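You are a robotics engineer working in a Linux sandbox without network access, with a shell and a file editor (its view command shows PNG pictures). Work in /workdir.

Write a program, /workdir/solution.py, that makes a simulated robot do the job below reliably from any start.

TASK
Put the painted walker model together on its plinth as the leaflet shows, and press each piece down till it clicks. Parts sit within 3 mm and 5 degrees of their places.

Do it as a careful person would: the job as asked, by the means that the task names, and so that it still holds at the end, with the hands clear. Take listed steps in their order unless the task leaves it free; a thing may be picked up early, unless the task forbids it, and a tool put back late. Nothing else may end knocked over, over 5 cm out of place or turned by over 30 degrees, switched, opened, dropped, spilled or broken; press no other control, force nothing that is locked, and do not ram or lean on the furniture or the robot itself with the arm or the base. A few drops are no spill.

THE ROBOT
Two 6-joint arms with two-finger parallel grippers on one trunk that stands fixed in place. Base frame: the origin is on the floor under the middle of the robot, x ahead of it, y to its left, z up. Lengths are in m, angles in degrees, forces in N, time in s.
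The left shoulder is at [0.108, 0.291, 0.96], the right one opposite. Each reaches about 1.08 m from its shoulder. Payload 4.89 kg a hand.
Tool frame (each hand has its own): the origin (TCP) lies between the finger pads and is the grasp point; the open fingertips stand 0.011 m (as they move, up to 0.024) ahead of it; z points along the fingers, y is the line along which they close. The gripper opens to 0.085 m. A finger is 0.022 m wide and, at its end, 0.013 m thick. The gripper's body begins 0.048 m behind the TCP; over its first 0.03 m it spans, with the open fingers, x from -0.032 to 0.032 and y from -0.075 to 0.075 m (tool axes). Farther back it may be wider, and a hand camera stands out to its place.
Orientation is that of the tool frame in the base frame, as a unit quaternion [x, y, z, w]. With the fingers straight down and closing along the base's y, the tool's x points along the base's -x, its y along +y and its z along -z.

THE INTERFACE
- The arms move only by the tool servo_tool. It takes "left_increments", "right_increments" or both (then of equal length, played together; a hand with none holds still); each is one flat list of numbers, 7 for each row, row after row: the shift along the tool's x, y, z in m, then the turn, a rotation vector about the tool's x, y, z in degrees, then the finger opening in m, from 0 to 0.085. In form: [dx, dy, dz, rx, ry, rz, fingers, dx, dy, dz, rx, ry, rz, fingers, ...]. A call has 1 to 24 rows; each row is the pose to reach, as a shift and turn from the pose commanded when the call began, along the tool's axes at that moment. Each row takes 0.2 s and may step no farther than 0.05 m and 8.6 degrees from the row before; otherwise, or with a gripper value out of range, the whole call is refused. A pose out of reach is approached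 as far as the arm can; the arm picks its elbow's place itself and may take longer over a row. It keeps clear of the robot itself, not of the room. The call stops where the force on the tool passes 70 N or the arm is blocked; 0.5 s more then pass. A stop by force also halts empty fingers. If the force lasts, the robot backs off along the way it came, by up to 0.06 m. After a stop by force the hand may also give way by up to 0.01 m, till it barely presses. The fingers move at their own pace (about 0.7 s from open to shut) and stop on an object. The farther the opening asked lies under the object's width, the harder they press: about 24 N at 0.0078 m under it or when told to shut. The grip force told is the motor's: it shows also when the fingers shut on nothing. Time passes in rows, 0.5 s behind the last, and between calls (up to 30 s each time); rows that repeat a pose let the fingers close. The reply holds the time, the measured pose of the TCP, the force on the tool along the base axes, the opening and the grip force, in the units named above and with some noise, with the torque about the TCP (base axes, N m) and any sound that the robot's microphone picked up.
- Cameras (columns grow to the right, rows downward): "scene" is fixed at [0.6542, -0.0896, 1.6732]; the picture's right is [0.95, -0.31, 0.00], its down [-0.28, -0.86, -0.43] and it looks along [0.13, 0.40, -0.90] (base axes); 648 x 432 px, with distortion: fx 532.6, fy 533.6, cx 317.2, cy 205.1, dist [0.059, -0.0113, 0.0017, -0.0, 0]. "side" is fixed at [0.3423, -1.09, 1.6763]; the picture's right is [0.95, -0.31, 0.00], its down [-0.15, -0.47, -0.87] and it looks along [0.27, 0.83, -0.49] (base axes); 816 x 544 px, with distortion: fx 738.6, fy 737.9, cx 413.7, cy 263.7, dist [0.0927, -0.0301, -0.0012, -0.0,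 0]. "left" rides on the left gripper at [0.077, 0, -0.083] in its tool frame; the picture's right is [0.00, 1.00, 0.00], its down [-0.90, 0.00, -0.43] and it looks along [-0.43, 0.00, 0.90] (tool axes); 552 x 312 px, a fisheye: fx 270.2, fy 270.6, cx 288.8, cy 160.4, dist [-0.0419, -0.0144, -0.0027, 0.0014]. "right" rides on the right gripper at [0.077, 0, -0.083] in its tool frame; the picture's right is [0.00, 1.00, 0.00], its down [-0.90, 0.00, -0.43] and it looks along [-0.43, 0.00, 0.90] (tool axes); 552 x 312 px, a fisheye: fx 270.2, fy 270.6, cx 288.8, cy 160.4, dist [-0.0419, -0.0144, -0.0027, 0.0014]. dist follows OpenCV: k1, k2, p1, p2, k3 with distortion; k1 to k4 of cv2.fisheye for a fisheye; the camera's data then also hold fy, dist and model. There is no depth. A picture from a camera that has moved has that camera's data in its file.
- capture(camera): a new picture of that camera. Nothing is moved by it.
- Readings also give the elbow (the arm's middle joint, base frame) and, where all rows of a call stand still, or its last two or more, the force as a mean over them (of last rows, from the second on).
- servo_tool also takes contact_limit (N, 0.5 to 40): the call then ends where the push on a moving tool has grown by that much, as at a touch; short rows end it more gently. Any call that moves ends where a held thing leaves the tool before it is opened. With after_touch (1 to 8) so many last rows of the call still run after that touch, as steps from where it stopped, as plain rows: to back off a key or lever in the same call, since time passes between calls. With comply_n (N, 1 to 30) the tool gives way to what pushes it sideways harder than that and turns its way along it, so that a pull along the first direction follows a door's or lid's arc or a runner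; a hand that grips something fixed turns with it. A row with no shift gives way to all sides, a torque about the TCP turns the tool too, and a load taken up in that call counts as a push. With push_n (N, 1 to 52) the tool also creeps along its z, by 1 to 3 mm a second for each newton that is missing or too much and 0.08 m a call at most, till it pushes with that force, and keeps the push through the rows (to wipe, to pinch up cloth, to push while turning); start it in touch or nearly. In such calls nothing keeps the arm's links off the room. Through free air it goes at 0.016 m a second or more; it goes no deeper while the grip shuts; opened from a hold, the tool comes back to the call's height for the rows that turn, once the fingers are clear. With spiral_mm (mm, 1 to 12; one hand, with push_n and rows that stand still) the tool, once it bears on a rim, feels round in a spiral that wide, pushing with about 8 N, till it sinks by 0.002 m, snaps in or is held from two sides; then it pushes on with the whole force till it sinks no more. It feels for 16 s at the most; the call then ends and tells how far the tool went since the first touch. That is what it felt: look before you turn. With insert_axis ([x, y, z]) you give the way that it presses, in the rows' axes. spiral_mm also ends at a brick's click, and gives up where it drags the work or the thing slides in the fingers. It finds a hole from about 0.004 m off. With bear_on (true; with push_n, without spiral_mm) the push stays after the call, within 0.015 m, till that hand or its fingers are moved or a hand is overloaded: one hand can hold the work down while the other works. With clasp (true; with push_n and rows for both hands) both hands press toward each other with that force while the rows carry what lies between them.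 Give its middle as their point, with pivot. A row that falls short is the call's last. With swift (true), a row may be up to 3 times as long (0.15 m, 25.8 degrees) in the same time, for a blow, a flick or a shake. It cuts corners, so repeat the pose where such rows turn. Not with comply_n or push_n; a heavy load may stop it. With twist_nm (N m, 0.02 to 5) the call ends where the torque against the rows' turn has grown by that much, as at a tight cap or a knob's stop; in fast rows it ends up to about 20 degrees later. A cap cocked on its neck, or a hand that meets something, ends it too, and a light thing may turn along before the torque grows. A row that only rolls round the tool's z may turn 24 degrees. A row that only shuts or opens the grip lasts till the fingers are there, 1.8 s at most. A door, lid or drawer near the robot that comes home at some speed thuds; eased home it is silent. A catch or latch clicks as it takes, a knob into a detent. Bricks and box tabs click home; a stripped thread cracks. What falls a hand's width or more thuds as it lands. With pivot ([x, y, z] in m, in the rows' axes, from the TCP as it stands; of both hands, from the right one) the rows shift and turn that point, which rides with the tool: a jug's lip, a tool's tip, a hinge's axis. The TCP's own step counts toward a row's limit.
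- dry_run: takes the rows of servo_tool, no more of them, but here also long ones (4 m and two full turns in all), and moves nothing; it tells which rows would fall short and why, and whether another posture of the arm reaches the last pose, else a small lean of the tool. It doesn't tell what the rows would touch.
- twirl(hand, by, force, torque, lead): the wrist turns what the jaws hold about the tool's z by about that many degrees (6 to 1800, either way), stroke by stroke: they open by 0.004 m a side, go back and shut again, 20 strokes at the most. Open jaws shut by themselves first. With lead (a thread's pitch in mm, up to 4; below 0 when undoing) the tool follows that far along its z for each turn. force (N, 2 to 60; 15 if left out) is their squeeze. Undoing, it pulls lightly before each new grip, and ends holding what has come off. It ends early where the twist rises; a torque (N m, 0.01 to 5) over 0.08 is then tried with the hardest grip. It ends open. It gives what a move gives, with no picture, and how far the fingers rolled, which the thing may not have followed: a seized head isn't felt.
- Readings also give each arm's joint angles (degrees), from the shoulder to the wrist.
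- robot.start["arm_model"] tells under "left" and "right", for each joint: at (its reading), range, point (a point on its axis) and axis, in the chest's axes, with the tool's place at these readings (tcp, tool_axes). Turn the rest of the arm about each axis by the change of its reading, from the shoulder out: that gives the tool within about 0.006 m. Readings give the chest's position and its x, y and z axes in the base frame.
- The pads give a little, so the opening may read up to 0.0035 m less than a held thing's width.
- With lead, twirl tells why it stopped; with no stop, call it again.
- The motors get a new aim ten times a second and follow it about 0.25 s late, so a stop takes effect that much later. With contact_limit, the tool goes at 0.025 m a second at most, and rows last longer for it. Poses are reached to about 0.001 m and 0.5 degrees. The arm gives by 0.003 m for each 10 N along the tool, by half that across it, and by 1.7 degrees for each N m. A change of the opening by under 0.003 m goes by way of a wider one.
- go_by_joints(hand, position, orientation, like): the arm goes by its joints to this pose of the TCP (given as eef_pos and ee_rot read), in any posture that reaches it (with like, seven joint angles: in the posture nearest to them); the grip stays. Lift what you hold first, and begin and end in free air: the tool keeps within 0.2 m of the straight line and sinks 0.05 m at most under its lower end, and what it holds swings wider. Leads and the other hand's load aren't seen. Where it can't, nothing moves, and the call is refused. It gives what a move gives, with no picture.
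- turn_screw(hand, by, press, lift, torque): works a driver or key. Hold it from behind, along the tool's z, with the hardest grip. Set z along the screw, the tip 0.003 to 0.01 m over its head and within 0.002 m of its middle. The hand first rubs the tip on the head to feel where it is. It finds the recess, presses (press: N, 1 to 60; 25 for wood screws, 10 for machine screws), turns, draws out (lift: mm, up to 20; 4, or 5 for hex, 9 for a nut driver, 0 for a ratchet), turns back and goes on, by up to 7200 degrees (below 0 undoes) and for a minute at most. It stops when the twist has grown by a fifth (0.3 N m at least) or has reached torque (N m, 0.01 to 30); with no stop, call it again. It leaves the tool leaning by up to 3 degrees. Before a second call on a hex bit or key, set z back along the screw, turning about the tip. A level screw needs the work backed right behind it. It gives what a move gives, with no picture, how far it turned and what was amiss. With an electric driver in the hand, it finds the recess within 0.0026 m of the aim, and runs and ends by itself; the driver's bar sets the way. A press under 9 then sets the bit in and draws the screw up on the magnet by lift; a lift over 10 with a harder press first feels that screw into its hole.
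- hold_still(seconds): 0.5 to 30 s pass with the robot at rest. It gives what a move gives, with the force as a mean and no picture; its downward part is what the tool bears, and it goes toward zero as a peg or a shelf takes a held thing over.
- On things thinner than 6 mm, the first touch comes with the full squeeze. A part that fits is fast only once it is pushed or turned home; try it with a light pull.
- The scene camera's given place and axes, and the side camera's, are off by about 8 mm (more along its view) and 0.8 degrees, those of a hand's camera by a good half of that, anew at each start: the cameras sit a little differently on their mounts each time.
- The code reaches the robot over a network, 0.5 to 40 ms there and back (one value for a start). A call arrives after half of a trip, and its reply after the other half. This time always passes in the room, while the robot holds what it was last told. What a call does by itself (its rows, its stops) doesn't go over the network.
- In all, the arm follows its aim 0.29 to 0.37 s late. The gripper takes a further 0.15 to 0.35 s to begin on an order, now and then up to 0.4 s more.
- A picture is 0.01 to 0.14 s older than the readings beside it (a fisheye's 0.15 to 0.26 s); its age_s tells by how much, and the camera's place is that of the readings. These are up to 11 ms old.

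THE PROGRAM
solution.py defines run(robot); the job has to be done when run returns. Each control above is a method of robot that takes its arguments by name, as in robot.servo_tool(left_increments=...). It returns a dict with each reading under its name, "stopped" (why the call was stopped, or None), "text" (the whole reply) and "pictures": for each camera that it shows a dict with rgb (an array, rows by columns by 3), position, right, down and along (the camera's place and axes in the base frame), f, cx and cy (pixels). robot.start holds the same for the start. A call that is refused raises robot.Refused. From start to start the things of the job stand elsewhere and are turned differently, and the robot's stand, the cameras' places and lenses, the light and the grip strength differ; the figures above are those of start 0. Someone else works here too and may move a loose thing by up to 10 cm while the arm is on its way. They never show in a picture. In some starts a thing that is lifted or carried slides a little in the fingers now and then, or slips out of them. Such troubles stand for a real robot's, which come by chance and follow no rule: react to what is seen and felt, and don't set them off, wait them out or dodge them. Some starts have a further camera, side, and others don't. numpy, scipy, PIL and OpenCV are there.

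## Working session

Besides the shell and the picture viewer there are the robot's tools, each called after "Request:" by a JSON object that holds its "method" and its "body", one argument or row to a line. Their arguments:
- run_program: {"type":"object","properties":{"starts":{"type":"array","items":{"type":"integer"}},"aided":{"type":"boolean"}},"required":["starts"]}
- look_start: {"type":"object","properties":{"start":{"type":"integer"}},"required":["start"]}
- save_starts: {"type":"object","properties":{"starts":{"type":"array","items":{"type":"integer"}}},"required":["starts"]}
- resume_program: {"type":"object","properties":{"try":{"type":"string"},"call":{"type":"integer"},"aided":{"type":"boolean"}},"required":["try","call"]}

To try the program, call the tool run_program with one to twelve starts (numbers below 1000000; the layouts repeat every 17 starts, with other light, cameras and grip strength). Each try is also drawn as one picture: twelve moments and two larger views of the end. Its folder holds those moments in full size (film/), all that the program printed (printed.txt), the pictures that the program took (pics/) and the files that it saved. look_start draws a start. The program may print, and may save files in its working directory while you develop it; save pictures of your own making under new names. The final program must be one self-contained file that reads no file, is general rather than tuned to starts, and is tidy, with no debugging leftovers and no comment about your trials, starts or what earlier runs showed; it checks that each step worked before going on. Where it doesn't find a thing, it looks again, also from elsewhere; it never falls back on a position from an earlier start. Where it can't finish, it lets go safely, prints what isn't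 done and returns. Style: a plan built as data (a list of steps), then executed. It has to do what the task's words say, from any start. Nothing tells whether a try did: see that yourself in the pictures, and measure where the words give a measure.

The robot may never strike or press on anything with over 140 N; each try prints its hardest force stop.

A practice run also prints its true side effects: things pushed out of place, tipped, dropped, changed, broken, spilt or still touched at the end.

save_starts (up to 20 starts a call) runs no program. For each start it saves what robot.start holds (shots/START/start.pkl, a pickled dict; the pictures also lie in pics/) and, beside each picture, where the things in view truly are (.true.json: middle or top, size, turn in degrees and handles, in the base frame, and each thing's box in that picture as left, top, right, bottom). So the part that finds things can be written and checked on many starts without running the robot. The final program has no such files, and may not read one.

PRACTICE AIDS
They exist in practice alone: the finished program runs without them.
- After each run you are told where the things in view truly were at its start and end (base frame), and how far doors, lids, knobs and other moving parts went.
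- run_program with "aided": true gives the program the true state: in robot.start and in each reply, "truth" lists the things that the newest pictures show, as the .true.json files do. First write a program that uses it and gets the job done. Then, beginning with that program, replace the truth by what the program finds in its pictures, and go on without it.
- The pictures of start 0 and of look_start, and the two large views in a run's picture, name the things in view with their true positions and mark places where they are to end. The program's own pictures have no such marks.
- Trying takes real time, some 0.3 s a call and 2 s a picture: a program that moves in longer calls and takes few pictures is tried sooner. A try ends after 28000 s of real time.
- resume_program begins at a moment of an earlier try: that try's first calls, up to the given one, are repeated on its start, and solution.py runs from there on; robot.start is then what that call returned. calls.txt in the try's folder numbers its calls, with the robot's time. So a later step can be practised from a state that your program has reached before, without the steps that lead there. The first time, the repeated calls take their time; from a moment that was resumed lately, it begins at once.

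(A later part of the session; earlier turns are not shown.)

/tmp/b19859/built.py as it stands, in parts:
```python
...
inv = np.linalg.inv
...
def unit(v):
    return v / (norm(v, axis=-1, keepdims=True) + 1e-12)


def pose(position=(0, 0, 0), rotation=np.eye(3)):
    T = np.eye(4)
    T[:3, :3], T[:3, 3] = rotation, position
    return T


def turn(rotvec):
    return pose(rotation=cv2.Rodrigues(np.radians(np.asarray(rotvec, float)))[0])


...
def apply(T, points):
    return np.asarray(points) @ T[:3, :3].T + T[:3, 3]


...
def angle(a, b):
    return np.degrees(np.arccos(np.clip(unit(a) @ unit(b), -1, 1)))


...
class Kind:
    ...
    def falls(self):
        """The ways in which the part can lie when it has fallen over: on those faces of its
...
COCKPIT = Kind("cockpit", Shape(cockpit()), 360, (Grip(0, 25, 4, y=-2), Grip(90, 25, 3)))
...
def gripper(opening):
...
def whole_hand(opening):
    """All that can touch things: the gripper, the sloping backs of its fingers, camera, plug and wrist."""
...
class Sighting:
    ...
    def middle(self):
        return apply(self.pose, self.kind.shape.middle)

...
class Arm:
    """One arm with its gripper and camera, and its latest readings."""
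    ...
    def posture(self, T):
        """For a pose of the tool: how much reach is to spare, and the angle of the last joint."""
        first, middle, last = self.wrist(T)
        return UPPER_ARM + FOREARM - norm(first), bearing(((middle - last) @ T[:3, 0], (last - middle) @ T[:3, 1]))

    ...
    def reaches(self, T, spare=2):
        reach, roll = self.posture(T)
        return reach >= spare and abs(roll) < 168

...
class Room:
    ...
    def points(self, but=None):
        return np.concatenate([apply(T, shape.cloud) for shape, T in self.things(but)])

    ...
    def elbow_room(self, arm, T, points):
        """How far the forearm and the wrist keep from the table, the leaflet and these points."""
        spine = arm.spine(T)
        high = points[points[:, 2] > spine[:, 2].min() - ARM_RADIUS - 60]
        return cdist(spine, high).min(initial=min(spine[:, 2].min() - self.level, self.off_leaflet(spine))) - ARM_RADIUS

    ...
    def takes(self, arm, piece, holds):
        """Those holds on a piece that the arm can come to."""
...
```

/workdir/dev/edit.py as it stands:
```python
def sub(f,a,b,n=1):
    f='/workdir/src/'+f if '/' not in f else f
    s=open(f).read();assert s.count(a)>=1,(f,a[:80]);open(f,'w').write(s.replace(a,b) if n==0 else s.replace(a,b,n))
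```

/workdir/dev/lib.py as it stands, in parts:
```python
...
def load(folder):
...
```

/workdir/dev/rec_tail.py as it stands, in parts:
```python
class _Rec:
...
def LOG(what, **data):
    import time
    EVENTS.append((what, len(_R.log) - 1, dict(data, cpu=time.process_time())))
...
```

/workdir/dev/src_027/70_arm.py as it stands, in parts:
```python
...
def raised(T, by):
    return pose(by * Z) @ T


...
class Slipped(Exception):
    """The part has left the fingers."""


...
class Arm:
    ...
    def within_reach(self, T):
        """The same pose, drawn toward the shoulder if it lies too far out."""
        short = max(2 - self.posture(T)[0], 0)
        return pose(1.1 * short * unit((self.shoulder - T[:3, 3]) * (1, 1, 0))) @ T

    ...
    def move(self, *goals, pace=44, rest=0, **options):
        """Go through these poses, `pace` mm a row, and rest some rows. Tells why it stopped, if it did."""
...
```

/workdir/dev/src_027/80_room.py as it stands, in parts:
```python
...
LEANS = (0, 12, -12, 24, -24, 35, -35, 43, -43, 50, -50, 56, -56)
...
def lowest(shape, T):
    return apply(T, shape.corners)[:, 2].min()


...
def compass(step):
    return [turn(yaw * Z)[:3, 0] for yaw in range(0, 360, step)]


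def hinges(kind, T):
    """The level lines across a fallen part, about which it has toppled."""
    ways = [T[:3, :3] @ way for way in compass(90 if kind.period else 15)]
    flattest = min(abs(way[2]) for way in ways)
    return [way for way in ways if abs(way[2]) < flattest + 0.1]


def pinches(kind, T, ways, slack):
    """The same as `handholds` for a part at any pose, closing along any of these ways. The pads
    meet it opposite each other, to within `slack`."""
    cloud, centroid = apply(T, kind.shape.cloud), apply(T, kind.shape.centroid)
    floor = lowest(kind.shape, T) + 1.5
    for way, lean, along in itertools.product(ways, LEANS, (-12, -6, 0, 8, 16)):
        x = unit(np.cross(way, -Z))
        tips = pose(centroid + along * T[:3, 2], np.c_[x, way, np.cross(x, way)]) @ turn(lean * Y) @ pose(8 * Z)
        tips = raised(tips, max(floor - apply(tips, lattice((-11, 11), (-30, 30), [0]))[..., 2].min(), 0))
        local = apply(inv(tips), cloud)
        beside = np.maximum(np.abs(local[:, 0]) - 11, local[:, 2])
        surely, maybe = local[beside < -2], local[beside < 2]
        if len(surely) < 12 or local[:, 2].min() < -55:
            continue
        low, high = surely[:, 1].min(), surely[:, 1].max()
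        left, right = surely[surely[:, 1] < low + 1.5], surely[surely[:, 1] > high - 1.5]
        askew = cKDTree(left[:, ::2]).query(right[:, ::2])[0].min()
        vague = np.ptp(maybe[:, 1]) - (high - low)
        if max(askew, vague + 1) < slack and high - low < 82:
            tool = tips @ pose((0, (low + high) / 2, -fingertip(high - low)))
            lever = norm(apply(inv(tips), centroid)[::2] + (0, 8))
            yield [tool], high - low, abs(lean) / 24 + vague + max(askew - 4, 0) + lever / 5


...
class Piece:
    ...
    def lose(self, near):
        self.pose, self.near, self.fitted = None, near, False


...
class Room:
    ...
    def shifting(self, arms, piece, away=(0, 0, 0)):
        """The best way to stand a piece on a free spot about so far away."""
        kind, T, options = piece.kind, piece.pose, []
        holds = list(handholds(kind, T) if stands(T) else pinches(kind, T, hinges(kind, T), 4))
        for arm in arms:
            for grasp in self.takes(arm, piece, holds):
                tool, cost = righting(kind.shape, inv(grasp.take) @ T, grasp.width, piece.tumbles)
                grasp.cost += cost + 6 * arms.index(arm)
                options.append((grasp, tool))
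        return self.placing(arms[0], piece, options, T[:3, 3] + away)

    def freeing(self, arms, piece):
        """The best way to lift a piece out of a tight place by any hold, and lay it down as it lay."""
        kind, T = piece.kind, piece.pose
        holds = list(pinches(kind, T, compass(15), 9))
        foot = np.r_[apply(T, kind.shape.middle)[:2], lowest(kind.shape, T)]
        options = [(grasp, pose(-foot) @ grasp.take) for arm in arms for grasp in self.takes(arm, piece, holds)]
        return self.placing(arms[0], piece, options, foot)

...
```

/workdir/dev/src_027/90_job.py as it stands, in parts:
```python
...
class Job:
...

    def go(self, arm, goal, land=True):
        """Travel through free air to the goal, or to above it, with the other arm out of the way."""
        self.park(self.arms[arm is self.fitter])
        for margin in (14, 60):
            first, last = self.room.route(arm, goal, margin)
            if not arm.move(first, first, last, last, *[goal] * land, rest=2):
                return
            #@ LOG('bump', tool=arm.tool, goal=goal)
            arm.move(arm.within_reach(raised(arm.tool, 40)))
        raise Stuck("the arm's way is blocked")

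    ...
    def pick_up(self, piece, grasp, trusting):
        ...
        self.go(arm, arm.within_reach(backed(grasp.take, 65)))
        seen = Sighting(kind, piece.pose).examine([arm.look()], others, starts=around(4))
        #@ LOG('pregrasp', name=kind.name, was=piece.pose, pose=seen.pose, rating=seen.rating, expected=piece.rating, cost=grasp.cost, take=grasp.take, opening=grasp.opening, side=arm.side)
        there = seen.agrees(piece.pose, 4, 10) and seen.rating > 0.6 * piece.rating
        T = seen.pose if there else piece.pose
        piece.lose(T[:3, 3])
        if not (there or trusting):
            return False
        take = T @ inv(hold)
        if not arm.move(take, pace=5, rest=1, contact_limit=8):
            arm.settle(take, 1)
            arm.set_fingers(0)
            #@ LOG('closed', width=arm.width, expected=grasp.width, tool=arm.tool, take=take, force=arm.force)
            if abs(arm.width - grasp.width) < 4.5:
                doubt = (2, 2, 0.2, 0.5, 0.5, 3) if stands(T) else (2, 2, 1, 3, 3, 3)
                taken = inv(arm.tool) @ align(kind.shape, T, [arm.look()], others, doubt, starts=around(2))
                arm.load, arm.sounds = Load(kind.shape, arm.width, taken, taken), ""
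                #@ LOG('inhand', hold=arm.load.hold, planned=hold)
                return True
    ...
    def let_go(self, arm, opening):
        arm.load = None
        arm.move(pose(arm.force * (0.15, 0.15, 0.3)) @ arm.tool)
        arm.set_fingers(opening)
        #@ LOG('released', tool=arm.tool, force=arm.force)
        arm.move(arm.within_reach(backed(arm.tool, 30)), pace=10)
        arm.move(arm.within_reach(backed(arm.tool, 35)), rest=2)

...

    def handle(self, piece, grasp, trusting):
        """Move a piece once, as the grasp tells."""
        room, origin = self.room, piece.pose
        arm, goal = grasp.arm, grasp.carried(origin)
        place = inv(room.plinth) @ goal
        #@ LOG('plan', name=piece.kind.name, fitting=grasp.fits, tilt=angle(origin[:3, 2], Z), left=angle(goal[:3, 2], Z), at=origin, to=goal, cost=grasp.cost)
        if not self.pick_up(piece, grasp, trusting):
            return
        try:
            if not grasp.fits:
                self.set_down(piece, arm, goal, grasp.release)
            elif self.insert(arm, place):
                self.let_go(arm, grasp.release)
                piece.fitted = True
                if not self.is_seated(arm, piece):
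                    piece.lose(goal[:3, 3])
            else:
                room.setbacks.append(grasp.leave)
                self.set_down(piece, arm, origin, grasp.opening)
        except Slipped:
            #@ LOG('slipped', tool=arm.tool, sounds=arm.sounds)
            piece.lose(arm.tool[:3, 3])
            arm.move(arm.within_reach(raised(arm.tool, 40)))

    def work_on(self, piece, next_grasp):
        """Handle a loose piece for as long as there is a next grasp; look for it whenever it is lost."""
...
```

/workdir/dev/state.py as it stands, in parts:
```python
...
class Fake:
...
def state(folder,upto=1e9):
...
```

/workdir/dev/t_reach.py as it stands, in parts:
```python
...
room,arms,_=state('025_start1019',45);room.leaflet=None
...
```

```bash
cd /workdir/dev; cat ../src/35_kit.py; cat build.py; cat lib.py; cat drop_tail.py
```

```text
@dataclass(frozen=True)
class Grip:
    """Where the pads go on a standing part: about the upright through (x, y), down to the
    height `low`, closing along `bearing` (0 for x, 90 for y) till they are `width` apart."""
    bearing: float
    width: float
    low: float
    x: float = 0
    y: float = 0


@dataclass(frozen=True, eq=False)
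class Rest:
    """One way in which a shape can lie on a table at z = 0."""
    pose: np.ndarray


UPRIGHT = Rest(np.eye(4))


@dataclass(frozen=True, eq=False)
class Kind:
    """A sort of part. It looks the same again after a turn by `period`; 0 if it is round."""
    name: str
    shape: Shape
    period: float
    grips: tuple = ()

    @cached_property
    def twins(self):
        return [turn(yaw * Z) for yaw in np.arange(0, 360, self.period or 15)]

    @cached_property
    def falls(self):
        """The ways in which the part can lie when it has fallen over: on those faces of its
        hull that bring its weight lower than any face near them does, but not on a slender end."""
        faces = ConvexHull(self.shape.corners).equations
        downs, heights = faces[:, :3], -faces @ np.r_[self.shape.centroid, 1]
        taken, rests = [-Z], []
        for i in np.argsort(heights):
            deepest = heights[i] < heights[downs @ downs[i] > 0.94].min() + 0.01
            steady = (faces @ np.r_[self.shape.centroid + heights[i] * downs[i], 1]).max() < 0.01
            alike = (angle(apply(twin, downs[i]), down) <= 20 for twin in self.twins for down in taken)
            if deepest and steady and heights[i] < 2.9 * heights.min() and not any(alike):
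                taken.append(downs[i])
                down = downs[i] if self.period else np.array([norm(downs[i, :2]), 0, downs[i, 2]])
                T = turn(angle(down, -Z) * unit(np.cross(down + 1e-9 * X, -Z)))
                lying = apply(T, self.shape.corners)
                rests.append(Rest(pose(-np.r_[apply(T, self.shape.middle)[:2], lying[:, 2].min()]) @ T))
        return rests


LEG_GRIPS = Grip(0, 18, 27), Grip(90, 20, 20, y=-3)
ARM_GRIPS = Grip(90, 19.8, 36), Grip(0, 34.4, 40)
DOME_GRIPS = Grip(90, 27.5, 1.2),

PLINTH = Kind("plinth", Shape(plinth()), 360)
RED_LEG = Kind("red leg", Shape(leg("red")), 360, LEG_GRIPS)
YELLOW_LEG = Kind("yellow leg", Shape(leg("yellow")), 360, LEG_GRIPS)
HIP = Kind("hip block", Shape(hip()), 180, (Grip(90, 22, 2), Grip(0, 60, 2)))
TORSO = Kind("torso", Shape(torso()), 360, (Grip(90, 33.9, 15), Grip(0, 45, 30)))
ENGINE = Kind("engine", Shape(engine()), 180, (Grip(0, 42, 5, y=3), Grip(90, 21, 3)))
COCKPIT = Kind("cockpit", Shape(cockpit()), 360, (Grip(0, 25, 4, y=-2), Grip(90, 25, 3)))
PIPE = Kind("exhaust pipe", Shape(pipe()), 0, (Grip(90, 13.6, 12),))
DRILL_ARM = Kind("drill arm", Shape(arm(-1)), 360, ARM_GRIPS)
CLAW_ARM = Kind("claw arm", Shape(arm(1)), 360, ARM_GRIPS)
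RED_DOME = Kind("red dome", Shape(dome("red")), 0, DOME_GRIPS)
YELLOW_DOME = Kind("yellow dome", Shape(dome("yellow")), 0, DOME_GRIPS)
POD = Kind("signal pod", Shape(pod()), 180, (Grip(0, 33.9, 4), Grip(90, 22, 2)))
DISH = Kind("radar dish", Shape(dish()), 0, (Grip(90, 27.8, 6),))

# The leaflet: each part in its turn, with its place on the plinth.
LEAFLET = [
    (RED_LEG, (-20, 0, 22.2)), (YELLOW_LEG, (20, 0, 22.2)),
    (HIP, (0, 0, 80.4)),
    (TORSO, (0, 0, 98.5)),
    (ENGINE, (0, 29, 104.5)), (COCKPIT, (0, -30, 104.5)),
    (PIPE, (-12, 29, 130.3)), (PIPE, (12, 29, 130.3)),
    (DRILL_ARM, (-43.5, 0, 80.5)), (CLAW_ARM, (43.5, 0, 80.5)),
    (RED_DOME, (-44, 0, 132.5)), (YELLOW_DOME, (44, 0, 132.5)),
    (POD, (0, 0, 136.6)), (DISH, (0, 0, 152.6)),
]
import glob, re, sys
src = ''.join(open(f).read() for f in sorted(glob.glob('/workdir/src/[0-9]*.py')))
if 'final' in sys.argv:
    src = re.sub(r'(?m)^ *#@.*\n', '', src)
else:
    src = re.sub(r'(?m)^( *)#@ ', r'\1', src) + open('/workdir/dev/rec_tail.py').read()
    for extra in sys.argv[1:]: src += open(extra).read()
compile(src, 'solution.py', 'exec')
open('/workdir/solution.py', 'w').write(src)
print(src.count('\n'), 'lines')
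import glob, pickle, os, sys, time, json
_src = ''.join(open(f).read() for f in sorted(glob.glob('/workdir/src/[0-9]*.py')))
import re
os.makedirs('/tmp/b%d' % os.getpid(), exist_ok=True); open('/tmp/b%d/built.py' % os.getpid(), 'w').write(_src.replace('#@ globals', 'globals').replace('#@ self.raw', 'self.raw'))
sys.path.insert(0, '/tmp/b%d' % os.getpid())
from built import *
np.set_printoptions(precision=2, suppress=True, linewidth=200)
def load(folder):
    log = pickle.load(open(folder + '/log.pkl', 'rb'))
    files = sorted(glob.glob(folder + '/pics/*.png'), key=lambda f: int(os.path.basename(f).split('_')[0]))
    rest = [f for f in files if not os.path.basename(f).startswith('000_')]
    for name, kw, o in log:
        for cam, p in o.get('pictures', {}).items():
            f = f'{folder}/pics/000_{cam}.png' if name == 'start' else rest.pop(0)
            assert cam in f, (cam, f)
            p['file'] = f
    return log
def pic(p):
    if 'rgb' not in p: p['rgb'] = np.ascontiguousarray(cv2.imread(p['file'])[..., ::-1])
    return p
def tool_of(o, side): return pose(1000 * np.array(o[side + '_eef_pos']), Rotation.from_quat(o[side + '_ee_rot']).as_matrix())
def survey(st):
    log = load(f'/workdir/runs/{"008" if st < 12 else "009"}_start{st}')
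    V = []; last = None
    for name, kw, o in log:
        if name == 'capture':
            cam = kw['camera']; p = pic(o['pictures'][cam])
            if cam == 'scene': V.append(View(p)); continue
            M = inv(tool_of(log[0][2], cam)) @ camera_pose(log[0][2]['pictures'][cam])
            tool = pose(tool_of(last, cam)[:3, 3], (camera_pose(p) @ inv(M))[:3, :3])
            V.append(View(p, tool @ M, (gripper(85), tool)))
        else: last = o
    return log[0][2], V[0], V[1:]
NAMES = {'walker plinth': (plinth(), 0), 'red leg': (leg('red'), 3), 'yellow leg': (leg('yellow'), 3), 'hip block': (hip(), 0), 'green torso': (torso(), .3),
  'cream cockpit': (cockpit(), -.6), 'black engine': (engine(), 0), 'copper exhaust pipe': (pipe(), 0), 'drill arm': (arm(-1), 21.6), 'claw arm': (arm(1), 21.3),
  'red shoulder dome': (dome('red'), 0), 'yellow shoulder dome': (dome('yellow'), 0), 'white signal pod': (pod(), 0), 'radar dish': (dish(), 0)}
SH = {k: Shape(v[0]) for k, v in NAMES.items()}
def true_things(truth):
    return [(t['name'], pose(1000 * np.array(t['centre']) * [1, 1, 0] + 740 * Z) @ turn(t['yaw'] * Z) @ pose(NAMES[t['name']][1] * Y)) for t in truth if t['name'] in NAMES]
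def draw(v, things, k=2, mask=False, col=(255, 0, 255)):
    im = cv2.resize(v.rgb[..., ::-1], None, fx=k, fy=k, interpolation=cv2.INTER_CUBIC)
    if mask:
        m = cv2.resize(v.free, None, fx=k, fy=k, interpolation=cv2.INTER_NEAREST) == 0
        im[m] = im[m] * 0.7 + (60, 30, 0)
    for s, T in things:
        P = edges_in(v, s, T, [t for t in things if t[1] is not T])[0]
        for u in (v.project(P) + .5) * k - .5 if len(P) else []: cv2.circle(im, tuple((u * 8).round().astype(int)), 6, col, -1, cv2.LINE_AA, 3)
    return im
def sheet(ims, w, f='/workdir/v/a.png'):
    ims = list(ims)
    while len(ims) % w: ims.append(np.zeros_like(ims[0]))
    cv2.imwrite(f, np.vstack([np.hstack(ims[i:i + w]) for i in range(0, len(ims), w)]))
def views_of(folder):
    """{log index: View} for the hand pictures of a job run, with its calibration"""
    log = load(folder); E = pickle.load(open(folder + '/events.pkl', 'rb')); V = {}; last = log[0][2]
    cal = {d['side']: d for w, i, d in E if w == 'calibrated'}
    for i, (name, kw, o) in enumerate(log):
        if name == 'capture' and kw['camera'] in ('left', 'right'):
            cam = kw['camera']; V[i] = (o['pictures'][cam], cam, last)
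        elif name != 'capture' and 'text' in o: last = o
    def get(i):
        p, cam, last = V[max(k for k in V if k <= i)]; pic(p)
        M = inv(tool_of(log[0][2], cam)) @ camera_pose(log[0][2]['pictures'][cam])
        tool = pose(tool_of(last, cam)[:3, 3], (camera_pose(p) @ inv(M))[:3, :3])
        v = View(p, tool @ M, (gripper(int(np.clip(1000 * last[cam + '_grip_width'], 0, 85))), tool), cal[cam]['balance'] if cam in cal else 1)
        if cam in cal: v.remount(cal[cam]['correction'])
        v.tool = tool
        return v
    return log, E, get


_plain = _Rec.__getattr__
_rng = np.random.default_rng()
_count = Counter()
def _dropping(s, name):
    f = _plain(s, name)
    if name != 'servo_tool': return f
    def g(**kw):
        key = next(k for k in kw if k.endswith('_increments'))
        arm = next(a for a in JOB.arms if a.side == key.split('_')[0]); rows = np.array(kw[key]).reshape(-1, 7)
        if arm.load and len(rows) >= 12 and 'contact_limit' not in kw and np.abs(rows[:, :3]).max() > .08 and _count[id(arm.load.shape)] < 1 and _rng.random() < .4:
            _count[id(arm.load.shape)] += 1
            k = _rng.integers(4, len(rows) - 4); rows = rows[:k + 4].copy(); rows[k:, 6] = min(arm.width / 1000 + .015, .085)
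            o = dict(f(**{key: rows.ravel().tolist()})); o['stopped'] = 'the held thing left the tool'
            LOG('dropped', row=int(k))
            return o
        return f(**kw)
    return g
_Rec.__getattr__ = _dropping
```

```bash
cd /workdir/dev; export OMP_NUM_THREADS=1 OPENBLAS_NUM_THREADS=1; cp -r ../src src_029; python3 - <<'E'
from edit import sub
sub('80_room.py','''def pinches(kind, T, ways, slack):
    """The same as `handholds` for a part at any pose, closing along any of these ways. The pads
    meet it opposite each other, to within `slack`."""
    cloud, centroid = apply(T, kind.shape.cloud), apply(T, kind.shape.centroid)
    floor = lowest(kind.shape, T) + 1.5
    for way, lean, along in itertools.product(ways, LEANS, (-12, -6, 0, 8, 16)):
        x = unit(np.cross(way, -Z))
        tips = pose(centroid + along * T[:3, 2], np.c_[x, way, np.cross(x, way)]) @ turn(lean * Y) @ pose(8 * Z)
''','''def pinches(kind, T, level, ways, slack, leans=LEANS, depths=(8,)):
    """The same as `handholds` for a part at any pose over a table at this level, closing along any
    of these ways, with the tips so deep past its middle. The pads meet it opposite each other, to
    within `slack`."""
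    cloud, centroid = apply(T, kind.shape.cloud), apply(T, kind.shape.centroid)
    floor = max(lowest(kind.shape, T), level) + 1.5
    for way, lean, along, depth in itertools.product(ways, leans, (-12, -6, 0, 8, 16), depths):
        x = unit(np.cross(way, -Z))
        tips = pose(centroid + along * T[:3, 2], np.c_[x, way, np.cross(x, way)]) @ turn(lean * Y) @ pose(depth * Z)
''')
sub('80_room.py','pinches(kind, T, hinges(kind, T), 4))','pinches(kind, T, self.level, hinges(kind, T), 4))')
sub('80_room.py','''        """The best way to lift a piece out of a tight place by any hold, and lay it down as it lay."""
        kind, T = piece.kind, piece.pose
        holds = list(pinches(kind, T, compass(15), 9))
''','''        """The best way to lift a piece from a tight or far place by any hold, and lay it down as it lay."""
        kind, T = piece.kind, piece.pose
        holds = list(pinches(kind, T, self.level, compass(15), 9, (*LEANS, 62, -62), (8, -2)))
''')
sub('90_job.py','''    def go(self, arm, goal, land=True):''','''    def go(self, arm, goal, land=True, margins=(14, 60)):''')
sub('90_job.py','''        for margin in (14, 60):''','''        for margin in margins:''')
sub('90_job.py','''        take = T @ inv(hold)
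''','''        take = T @ inv(hold)
        take = raised(take, max(self.room.level + 1 - lowest(gripper(int(grasp.width)), take), 0))
''')
sub('90_job.py','''    def handle(self, piece, grasp, trusting):''','''    def empty_hand(self, piece, grasp):
        """After a slip: a part that has only turned in the fingers is laid down where it was taken."""
        arm = grasp.arm
        piece.lose(arm.tool[:3, 3])
        arm.move(arm.within_reach(raised(arm.tool, 40)), rest=2)
        if arm.width > 1.5:
            #@ LOG('stillheld', width=arm.width)
            self.go(arm, arm.within_reach(raised(grasp.take, 60)), margins=(45, 60))
            arm.move(grasp.take, pace=4, contact_limit=3)
            self.let_go(arm, grasp.opening)
            piece.lose(grasp.take[:3, 3])

    def handle(self, piece, grasp, trusting):''')
sub('90_job.py','''            piece.lose(arm.tool[:3, 3])
            arm.move(arm.within_reach(raised(arm.tool, 40)))

    def work_on''','''            self.empty_hand(piece, grasp)

    def work_on''')
sub('70_arm.py','"""The part has left the fingers."""','"""The part has left the fingers, or has turned in them."""')
E
cat t_reach.py; cat t_far.py | head -40; grep -n "pinches(" *.py | grep -v final_ | head
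```

```text
"""for fallen parts in free space at several radii: share with a take by hinges (h) or by any pinch (a), fitting arm only"""
from state import *
room,arms,_=state('025_start1019',45);room.leaflet=None
for p in room.pieces: p.pose=None
room.plinth=pose((-900,0,0))@room.plinth
arm=arms[0];rng=np.random.default_rng(0);radii=(930,970,1010,1040,1070,1090,1105)
print(radii)
for piece in {p.kind:p for p in room.pieces}.values():
    k=piece.kind
    if k.name in('yellow leg','yellow dome','claw arm'): continue
    out=np.zeros((len(radii),2));n=0
    for rest in k.falls:
        for yaw in rng.uniform(0,360)+np.arange(0,180,45 if len(k.falls)<4 else 90):
            n+=1;T0=turn(yaw*Z)@rest.pose
            H=[sorted(pinches(k,T0,w,s),key=lambda h:h[2]) for w,s in((hinges(k,T0),4),(compass(15),9))]
            for i,r in enumerate(radii):
                S=pose((arm.shoulder[0]+r,arm.shoulder[1],room.level));piece.pose=S@T0
                ok=[next(room.takes(arm,piece,[([S@p[0]],w,c) for p,w,c in h if arm.reaches(S@p[0])]),None) is not None for h in H]
                out[i]+=ok[0],any(ok)
    piece.pose=None;print('%-13s'%k.name,' '.join('%3.0f/%3.0f'%tuple(100*o/n) for o in out),flush=True)
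from state import *
f='/workdir/runs/027_start1050/pics/'
start=load('/workdir/runs/025_start1021')[0][2]
arms=[Arm(Fake(start),s) for s in('right','left')]
def view(n):
    p=json.load(open(f+'%d_right.json'%n));p['file']=f+'%d_right.png'%n;return View(pic(p))
V=[view(n) for n in(249,251,253)]
ov=Overview(V,pose((1112,-119,740.7)),(60,60))
S=[Sighting(COCKPIT,T,ASKEW).examine(V,[]) for rest in COCKPIT.falls for _,T in ov.guesses(COCKPIT.shape,rest,360,3)]
s=max(S,key=lambda s:s.rating);print(s.rating,s.middle,'\n',s.pose,'radial',bearing(s.middle-arms[0].shoulder),'axis',bearing(s.pose[:3,2]))
pickle.dump(s.pose,open('cock1050.pkl','wb'))
sheet([draw(v,[(COCKPIT.shape,s.pose)],1) for v in V],3)
T=s.pose
for name,ways,slack in(('hinges',hinges(COCKPIT,T),4),('any',compass(15),9)):
    H=list(pinches(COCKPIT,T,ways,slack))
    for arm in arms:
        r=sorted(((round(arm.posture(p[0])[0]),round(angle(p[0][:3,2],-Z)),round(bearing(p[0][:3,2])),round(w),round(c,1)) for p,w,c in H),reverse=True)
        print(name,arm.side,len(H),r[:6])
t_far.py:15:    H=list(pinches(COCKPIT,T,ways,slack))
t_reach.py:15:            H=[sorted(pinches(k,T0,w,s),key=lambda h:h[2]) for w,s in((hinges(k,T0),4),(compass(15),9))]
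```

```bash
cd /workdir/dev; export OMP_NUM_THREADS=1 OPENBLAS_NUM_THREADS=1; cat > t_reach2.py <<'E'
from state import *
room,arms,_=state('025_start1019',45);room.leaflet=None
for p in room.pieces: p.pose=None
room.plinth=pose((-900,0,0))@room.plinth
arm=arms[0];rng=np.random.default_rng(0);radii=(1040,1070,1085,1100,1115,1130)
print(radii)
for piece in {p.kind:p for p in room.pieces}.values():
    k=piece.kind
    if k.name in('yellow leg','yellow dome','claw arm'): continue
    out=np.zeros((len(radii),2));n=0;t=time.time()
    for rest in k.falls[:3]:
        for yaw in rng.uniform(0,360)+np.arange(0,180,60):
            n+=1;T0=turn(yaw*Z)@rest.pose
            H=[sorted(pinches(k,T0,0,compass(15),9,*a),key=lambda h:h[2]) for a in((),((*LEANS,62,-62),(8,-2)))]
            for i,r in enumerate(radii):
                S=pose((arm.shoulder[0]+r,arm.shoulder[1],room.level));piece.pose=S@T0
                out[i]+=[next(room.takes(arm,piece,[([S@p[0]],w,c) for p,w,c in h if arm.reaches(S@p[0])]),None) is not None for h in H]
    piece.pose=None;print('%-13s'%k.name,' '.join('%3.0f/%3.0f'%tuple(100*o/n) for o in out),len(H[1]),'%.1f s'%((time.time()-t)/n),flush=True)
T=pickle.load(open('cock1050.pkl','rb'))
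start=load('/workdir/runs/025_start1021')[0][2]
for arm in [Arm(Fake(start),s) for s in('right','left')]:
    H=list(pinches(COCKPIT,T,740.7,compass(15),9,(*LEANS,62,-62),(8,-2)))
    print(arm.side,sorted(((round(arm.posture(p[0])[0]),round(angle(p[0][:3,2],-Z)),round(w),round(c,1)) for p,w,c in H),reverse=True)[:6])
    piece=[p for p in room.pieces if p.kind is COCKPIT][0];piece.pose=T
    print([round(g.cost,1) for g in room.takes(arm,piece,H)])
E
timeout 550 python3 t_reach2.py
```

```text
(1040, 1070, 1085, 1100, 1115, 1130)
red leg       100/100  78/100  33/ 56  11/ 22   0/  0   0/  0 1862 8.3 s
hip block     100/100 100/100  11/ 56   0/  0   0/  0   0/  0 1772 7.4 s
torso         100/100 100/100  22/ 89   0/ 22   0/  0   0/  0 1396 7.7 s
engine        100/100 100/100  44/100   0/  0   0/  0   0/  0 3280 9.0 s
cockpit       100/100 100/100  56/ 89   0/  0   0/  0   0/  0 3354 8.3 s
exhaust pipe  100/100 100/100  67/ 67   0/  0   0/  0   0/  0 2640 6.0 s
drill arm     100/100  78/ 89  22/ 56   0/  0   0/  0   0/  0 1854 6.6 s
red dome      100/100 100/100  22/100   0/  0   0/  0   0/  0 3304 9.8 s
```

```bash
cd /workdir/dev; export OMP_NUM_THREADS=1 OPENBLAS_NUM_THREADS=1; cat > t_reach3.py <<'E'
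from state import *
room,arms,_=state('025_start1019',45);room.leaflet=None
for p in room.pieces: p.pose=None
room.plinth=pose((-900,0,0))@room.plinth
T=pickle.load(open('cock1050.pkl','rb'))
start=load('/workdir/runs/025_start1021')[0][2]
for arm in [Arm(Fake(start),s) for s in('right','left')]:
    t=time.time()
    H=list(pinches(COCKPIT,T,740.7,compass(15),9,(*LEANS,62,-62),(8,-2)))
    print(arm.side,sorted(((round(arm.posture(p[0])[0]),round(angle(p[0][:3,2],-Z)),round(w),round(c,1)) for p,w,c in H),reverse=True)[:6])
    piece=[p for p in room.pieces if p.kind is COCKPIT][0];piece.pose=T
    print([round(g.cost,1) for g in room.takes(arm,piece,H)],time.time()-t)
piece.pose=pose((-250,0,0))@T;t=time.time()
H=list(pinches(COCKPIT,piece.pose,740.7,compass(15),9,(*LEANS,62,-62),(8,-2)))
print(len([g for a in [Arm(Fake(start),s) for s in('right','left')] for g in room.takes(a,piece,H)]),time.time()-t)
E
timeout 550 python3 t_reach3.py
```

```text
right [(3, 62, 24, np.float64(7.0)), (3, 62, 24, np.float64(7.0)), (3, 56, 24, np.float64(6.8)), (3, 56, 24, np.float64(6.8)), (1, 62, 25, np.float64(7.0)), (1, 62, 25, np.float64(7.0))]
[] 8.632770538330078
left [(-77, 62, 23, np.float64(9.9)), (-77, 62, 23, np.float64(9.9)), (-78, 56, 26, np.float64(7.9)), (-78, 56, 26, np.float64(7.9)), (-81, 62, 26, np.float64(7.8)), (-81, 62, 26, np.float64(7.8))]
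[] 8.105687856674194
2556 28.751448154449463
```

```bash
cd /workdir/dev; export OMP_NUM_THREADS=1 OPENBLAS_NUM_THREADS=1; cat > t_reach4.py <<'E'
from state import *
room,arms,_=state('025_start1019',45);room.leaflet=None
for p in room.pieces: p.pose=None
room.plinth=pose((-900,0,0))@room.plinth
T=pickle.load(open('cock1050.pkl','rb'))
start=load('/workdir/runs/025_start1021')[0][2]
arm=Arm(Fake(start),'right')
H=list(pinches(COCKPIT,T,740.7,compass(15),9,(*LEANS,62,-62,68,-68),(8,-2,-6)))
for p,w,c in sorted(H,key=lambda h:-arm.posture(h[0][0])[0])[:24]:
    U=p[0];hand=whole_hand(int(w))
    print('spare %.1f roll %.0f lean %.0f camz %.2f w %.0f c %.1f body %.1f elbow %.1f'%(*arm.posture(U),angle(U[:3,2],-Z),U[2,0],w,c,apply(U,hand.corners[hand.corners[:,2]<-30])[:,2].min()-room.level,room.elbow_room(arm,U,room.points())))
E
timeout 550 python3 t_reach4.py
```

```text
spare 6.9 roll -3 lean 62 camz -0.88 w 22 c 8.0 body -23.8 elbow -15.0
spare 6.9 roll 177 lean 62 camz 0.88 w 22 c 8.0 body 16.0 elbow -15.0
spare 6.7 roll -4 lean 56 camz -0.83 w 23 c 8.1 body -8.3 elbow 14.8
spare 6.7 roll 176 lean 56 camz 0.83 w 23 c 8.1 body 29.3 elbow 14.8
spare 4.9 roll -3 lean 62 camz -0.88 w 24 c 7.1 body -23.9 elbow -15.1
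spare 4.9 roll 177 lean 62 camz 0.88 w 24 c 7.1 body 15.9 elbow -15.1
spare 4.8 roll 176 lean 56 camz 0.83 w 24 c 7.4 body 29.3 elbow 14.8
spare 4.8 roll -4 lean 56 camz -0.83 w 24 c 7.4 body -8.3 elbow 14.8
spare 3.0 roll -3 lean 62 camz -0.88 w 24 c 7.2 body -23.9 elbow -15.1
spare 3.0 roll 177 lean 62 camz 0.88 w 24 c 7.2 body 15.9 elbow -15.1
spare 3.0 roll -4 lean 56 camz -0.83 w 24 c 6.8 body -10.6 elbow 12.5
spare 3.0 roll 176 lean 56 camz 0.83 w 24 c 6.8 body 27.0 elbow 12.5
spare 2.9 roll -3 lean 62 camz -0.88 w 24 c 7.0 body -25.7 elbow -16.9
spare 2.9 roll 177 lean 62 camz 0.88 w 24 c 7.0 body 14.0 elbow -16.9
spare 2.8 roll -4 lean 56 camz -0.83 w 25 c 5.9 body -8.4 elbow 14.7
spare 2.8 roll 176 lean 56 camz 0.83 w 25 c 5.9 body 29.2 elbow 14.7
spare 2.3 roll -5 lean 50 camz -0.77 w 24 c 7.4 body 7.4 elbow 43.8
spare 2.3 roll 175 lean 50 camz 0.77 w 24 c 7.4 body 41.8 elbow 43.8
spare 1.0 roll -4 lean 56 camz -0.83 w 25 c 6.6 body -10.6 elbow 12.5
spare 1.0 roll 176 lean 56 camz 0.83 w 25 c 6.6 body 27.0 elbow 12.5
spare 1.0 roll -3 lean 62 camz -0.88 w 25 c 7.0 body -25.8 elbow -17.0
spare 1.0 roll 177 lean 62 camz 0.88 w 25 c 7.0 body 14.0 elbow -17.0
spare 0.8 roll -3 lean 68 camz -0.93 w 23 c 8.0 body -39.0 elbow -45.3
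spare 0.8 roll 177 lean 68 camz 0.93 w 23 c 8.0 body 2.6 elbow -45.3
```

```bash
cd /workdir/dev; export OMP_NUM_THREADS=1 OPENBLAS_NUM_THREADS=1; python3 - <<'E'
from edit import sub
sub('80_room.py','def pinches(kind, T, level, ways, slack, leans=LEANS, depths=(8,)):','def pinches(kind, T, level, ways, slack, depths=(8,)):')
sub('80_room.py','itertools.product(ways, leans, (-12','itertools.product(ways, LEANS, (-12')
sub('80_room.py','compass(15), 9, (*LEANS, 62, -62), (8, -2)))','compass(15), 9, (8, -6)))')
E
cat dome_tail.py; cat > held_tail.py <<'E'

# practice only: pretend now and then, in mid-carry, that the opening has dropped although the part is still held
_plain = _Rec.__getattr__
_rng = np.random.default_rng()
_count = Counter()
def _faking(s, name):
    f = _plain(s, name)
    if name != 'servo_tool': return f
    def g(**kw):
        key = next(k for k in kw if k.endswith('_increments'))
        arm = next(a for a in JOB.arms if a.side == key.split('_')[0]); rows = np.array(kw[key]).reshape(-1, 7)
        if arm.load and len(rows) >= 12 and 'contact_limit' not in kw and np.abs(rows[:, :3]).max() > .08 and _count[id(arm.load.shape)] < 1 and _rng.random() < .3:
            _count[id(arm.load.shape)] += 1
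            k = _rng.integers(6, len(rows)); o = f(**{key: rows[:k].ravel().tolist()}); arm.load.width += 10
            LOG('faked', row=int(k))
            return o
        return f(**kw)
    return g
_Rec.__getattr__ = _faking
E
python3 build.py held_tail.py
```

```text
def _domes(robot):
    job = Job(robot); globals()['JOB'] = job; room = job.room
    job.find_plinth(); job.find_parts(); arm = job.fitter
    domes = [p for p in room.pieces if 'dome' in p.kind.name]
    for n in range(4):
        p = domes[n % 2]
        if p.pose is None: job.search(p)
        best = []
        for g in room.takes(arm, p, handholds(p.kind, p.pose, (43, -43))):
            hold = inv(g.take) @ p.pose
            tool, _ = righting(p.kind.shape, hold @ pose(8 * Z) @ turn(180 * X) @ pose(-8 * Z), g.width, 0)
            best.append((g, tool, hold))
        done = False
        for g, tool, hold in sorted(best, key=lambda b: b[0].cost):
            for spot in room.free_spots(arm, p, p.pose[:3, 3]):
                _, leave, release = room.easiest(arm, [pose(spot + 3 * Z) @ turn(y * Z) @ tool for y in range(0, 360, 30)], g.width, (8, 4), room.points(but=p))
                if leave is not None:
                    g.leave, g.release = leave, release; job.handle(p, g, True); done = True; break
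            if done: break
        p.tumbles = 0
        LOG('flipped', done=done)
        for _ in range(2):
            job.work_on(p, lambda q: not stands(q.pose) and room.shifting(job.arms, q))
    job.leave_off()
_run = _domes
1916 lines
```

Request:
{"method": "run_program", "body": {
  "starts": [3,9,21,14],
  "aided": true
}}

```text
start 3: the program ran to its end; ended at 780 s after 344 calls; force stops 0; side effects: none; picture: runs/030_start3/film.png
truly, at the start (base frame, m): walker plinth middle [0.711, 0.29, 0.763], turned -105.0 degrees; red leg middle [0.974, 0.297, 0.772], turned -22.0 degrees; yellow leg middle [0.971, 0.075, 0.772], turned -7.0 degrees; hip block middle [0.702, 0.459, 0.752], turned 32.0 degrees; green torso middle [0.863, 0.3, 0.762], turned -79.0 degrees; cream cockpit middle [0.88, 0.491, 0.756], turned -111.0 degrees; black engine middle [0.808, 0.105, 0.756], turned 94.0 degrees; copper exhaust pipe middle [0.736, 0.138, 0.759], turned -142.0 degrees; copper exhaust pipe middle [0.819, 0.162, 0.759], turned 68.0 degrees; drill arm middle [0.796, 0.445, 0.769], turned 93.0 degrees; red shoulder dome middle [0.972, 0.379, 0.748], turned 158.0 degrees; claw arm middle [0.931, 0.153, 0.769], turned 174.0 degrees; yellow shoulder dome middle [0.84, 0.213, 0.748], turned -153.0 degrees; white signal pod middle [0.653, 0.15, 0.751], turned 67.0 degrees; radar dish middle [0.75, 0.539, 0.75], turned -146.0 degrees; round battlement middle [0.678, 0.01, 0.749], turned -90.0 degrees
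truly, at the end (base frame, m): walker plinth middle [0.707, 0.291, 0.763], turned -105.0 degrees; red leg middle [0.71, 0.31, 0.795], turned -105.0 degrees; yellow leg middle [0.7, 0.272, 0.795], turned -106.0 degrees; hip block middle [0.708, 0.29, 0.833], turned 75.0 degrees; green torso middle [0.708, 0.29, 0.861], turned -105.0 degrees; cream cockpit middle [0.679, 0.298, 0.861], turned -105.0 degrees; black engine middle [0.736, 0.282, 0.861], turned -105.0 degrees; copper exhaust pipe middle [0.733, 0.271, 0.889], turned -54.0 degrees; copper exhaust pipe middle [0.739, 0.294, 0.889], turned 80.0 degrees; drill arm middle [0.698, 0.338, 0.85], turned -106.0 degrees; red shoulder dome middle [0.72, 0.333, 0.881], turned -125.0 degrees; claw arm middle [0.676, 0.254, 0.85], turned -105.0 degrees; yellow shoulder dome middle [0.697, 0.248, 0.881], turned -80.0 degrees; white signal pod middle [0.708, 0.29, 0.888], turned 75.0 degrees; radar dish middle [0.708, 0.29, 0.902], turned 137.0 degrees; red thumb nut middle [0.372, 0.775, 0.824], turned 0.0 degrees

start 9: the program ran to its end; ended at 1684 s after 618 calls; force stops 0; side effects: none; picture: runs/030_start9/film.png
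truly, at the start (base frame, m): walker plinth middle [0.746, 0.276, 0.763], turned -93.0 degrees; red leg middle [0.727, 0.425, 0.772], turned -69.0 degrees; yellow leg middle [0.681, 0.158, 0.772], turned -59.0 degrees; hip block middle [0.846, 0.424, 0.752], turned -40.0 degrees; green torso middle [1.0, 0.17, 0.762], turned 161.0 degrees; cream cockpit middle [0.93, 0.281, 0.756], turned 46.0 degrees; black engine middle [0.874, 0.274, 0.756], turned -113.0 degrees; copper exhaust pipe middle [1.032, 0.294, 0.759], turned 51.0 degrees; copper exhaust pipe middle [0.69, 0.097, 0.759], turned -42.0 degrees; drill arm middle [0.814, 0.14, 0.769], turned -73.0 degrees; red shoulder dome middle [0.973, 0.484, 0.748], turned 61.0 degrees; claw arm middle [0.878, 0.34, 0.769], turned -91.0 degrees; yellow shoulder dome middle [0.81, 0.071, 0.748], turned 40.0 degrees; white signal pod middle [0.894, 0.103, 0.751], turned 31.0 degrees; radar dish middle [0.802, 0.502, 0.75], turned -158.0 degrees; round battlement middle [0.728, 0.01, 0.749], turned -90.0 degrees
truly, at the end (base frame, m): walker plinth middle [0.74, 0.275, 0.763], turned -93.0 degrees; red leg middle [0.738, 0.295, 0.795], turned -92.0 degrees; yellow leg middle [0.736, 0.255, 0.795], turned -93.0 degrees; hip block middle [0.741, 0.275, 0.833], turned -93.0 degrees; green torso middle [0.74, 0.275, 0.861], turned -93.0 degrees; cream cockpit middle [0.71, 0.276, 0.861], turned -93.0 degrees; black engine middle [0.77, 0.274, 0.861], turned 88.0 degrees; copper exhaust pipe middle [0.77, 0.286, 0.889], turned 19.0 degrees; copper exhaust pipe middle [0.769, 0.262, 0.889], turned 33.0 degrees; drill arm middle [0.72, 0.319, 0.85], turned -92.0 degrees; red shoulder dome middle [0.743, 0.319, 0.881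], turned 137.0 degrees; claw arm middle [0.717, 0.232, 0.85], turned -93.0 degrees; yellow shoulder dome middle [0.739, 0.231, 0.881], turned 28.0 degrees; white signal pod middle [0.741, 0.275, 0.888], turned 87.0 degrees; radar dish middle [0.741, 0.275, 0.902], turned 139.0 degrees; cork holder middle [0.35, 0.775, 0.868], turned 0.0 degrees

start 21: the program ran to its end; ended at 1131 s after 480 calls; force stops 0; side effects: none; picture: runs/030_start21/film.png
truly, at the start (base frame, m): walker plinth middle [0.799, 0.179, 0.763], turned -83.0 degrees; red leg middle [1.05, 0.266, 0.772], turned 152.0 degrees; yellow leg middle [0.945, -0.03, 0.772], turned 33.0 degrees; hip block middle [0.811, 0.366, 0.752], turned -41.0 degrees; green torso middle [0.937, 0.172, 0.762], turned 19.0 degrees; cream cockpit middle [0.753, 0.444, 0.756], turned 0.0 degrees; black engine middle [0.798, 0.041, 0.756], turned -168.0 degrees; copper exhaust pipe middle [0.864, 0.067, 0.759], turned -27.0 degrees; copper exhaust pipe middle [1.072, 0.218, 0.759], turned -33.0 degrees; drill arm middle [0.93, 0.314, 0.769], turned 141.0 degrees; red shoulder dome middle [0.943, 0.44, 0.748], turned 171.0 degrees; claw arm middle [0.928, 0.064, 0.769], turned -175.0 degrees; yellow shoulder dome middle [0.823, -0.022, 0.748], turned -133.0 degrees; white signal pod middle [0.766, -0.009, 0.751], turned -21.0 degrees; radar dish middle [0.742, 0.307, 0.75], turned -91.0 degrees; round battlement middle [0.778, -0.09, 0.749], turned -90.0 degrees
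truly, at the end (base frame, m): walker plinth middle [0.796, 0.178, 0.763], turned -83.0 degrees; red leg middle [0.791, 0.198, 0.795], turned -83.0 degrees; yellow leg middle [0.796, 0.158, 0.795], turned -83.0 degrees; hip block middle [0.797, 0.178, 0.833], turned -83.0 degrees; green torso middle [0.797, 0.178, 0.861], turned -82.0 degrees; cream cockpit middle [0.767, 0.174, 0.861], turned -82.0 degrees; black engine middle [0.826, 0.182, 0.861], turned 97.0 degrees; copper exhaust pipe middle [0.824, 0.194, 0.889], turned -37.0 degrees; copper exhaust pipe middle [0.827, 0.17, 0.889], turned -116.0 degrees; drill arm middle [0.769, 0.218, 0.85], turned -83.0 degrees; red shoulder dome middle [0.791, 0.222, 0.881], turned 71.0 degrees; claw arm middle [0.781, 0.132, 0.85], turned -83.0 degrees; yellow shoulder dome middle [0.803, 0.134, 0.881], turned 160.0 degrees; white signal pod middle [0.797, 0.178, 0.888], turned 97.0 degrees; radar dish middle [0.797, 0.178, 0.902], turned -145.0 degrees; red thumb nut middle [0.472, 0.675, 0.824], turned 0.0 degrees

start 14: the program ran to its end; ended at 1023 s after 410 calls; force stops 0; side effects: none; picture: runs/030_start14/film.png
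truly, at the start (base frame, m): walker plinth middle [0.712, 0.225, 0.763], turned -90.0 degrees; red leg middle [0.762, 0.456, 0.772], turned -151.0 degrees; yellow leg middle [0.748, 0.102, 0.772], turned 54.0 degrees; hip block middle [0.902, 0.461, 0.752], turned 67.0 degrees; green torso middle [0.929, 0.219, 0.762], turned -58.0 degrees; cream cockpit middle [0.763, 0.337, 0.756], turned 1.0 degrees; black engine middle [0.845, 0.104, 0.756], turned 39.0 degrees; copper exhaust pipe middle [0.672, 0.051, 0.759], turned -96.0 degrees; copper exhaust pipe middle [0.848, 0.354, 0.759], turned -159.0 degrees; drill arm middle [0.817, 0.464, 0.769], turned 178.0 degrees; red shoulder dome middle [0.665, 0.536, 0.748], turned -8.0 degrees; claw arm middle [0.617, 0.094, 0.769], turned -30.0 degrees; yellow shoulder dome middle [0.924, 0.033, 0.748], turned -58.0 degrees; white signal pod middle [0.686, 0.1, 0.751], turned -147.0 degrees; radar dish middle [0.805, 0.158, 0.75], turned 12.0 degrees; portcullis middle [0.735, -0.114, 0.767], turned -90.0 degrees
truly, at the end (base frame, m): walker plinth middle [0.709, 0.225, 0.763], turned -90.0 degrees; red leg middle [0.707, 0.245, 0.795], turned -90.0 degrees; yellow leg middle [0.707, 0.205, 0.795], turned -90.0 degrees; hip block middle [0.71, 0.225, 0.833], turned -90.0 degrees; green torso middle [0.71, 0.225, 0.861], turned -90.0 degrees; cream cockpit middle [0.68, 0.224, 0.861], turned -90.0 degrees; black engine middle [0.739, 0.225, 0.861], turned 91.0 degrees; copper exhaust pipe middle [0.739, 0.237, 0.889], turned -125.0 degrees; copper exhaust pipe middle [0.739, 0.213, 0.889], turned 81.0 degrees; drill arm middle [0.687, 0.268, 0.85], turned -90.0 degrees; red shoulder dome middle [0.71, 0.269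, 0.881], turned -53.0 degrees; claw arm middle [0.689, 0.18, 0.85], turned -90.0 degrees; yellow shoulder dome middle [0.71, 0.181, 0.881], turned 108.0 degrees; white signal pod middle [0.71, 0.225, 0.888], turned -89.0 degrees; radar dish middle [0.71, 0.225, 0.902], turned -123.0 degrees; extractor grille middle [0.3, 0.725, 0.827], turned 0.0 degrees
```

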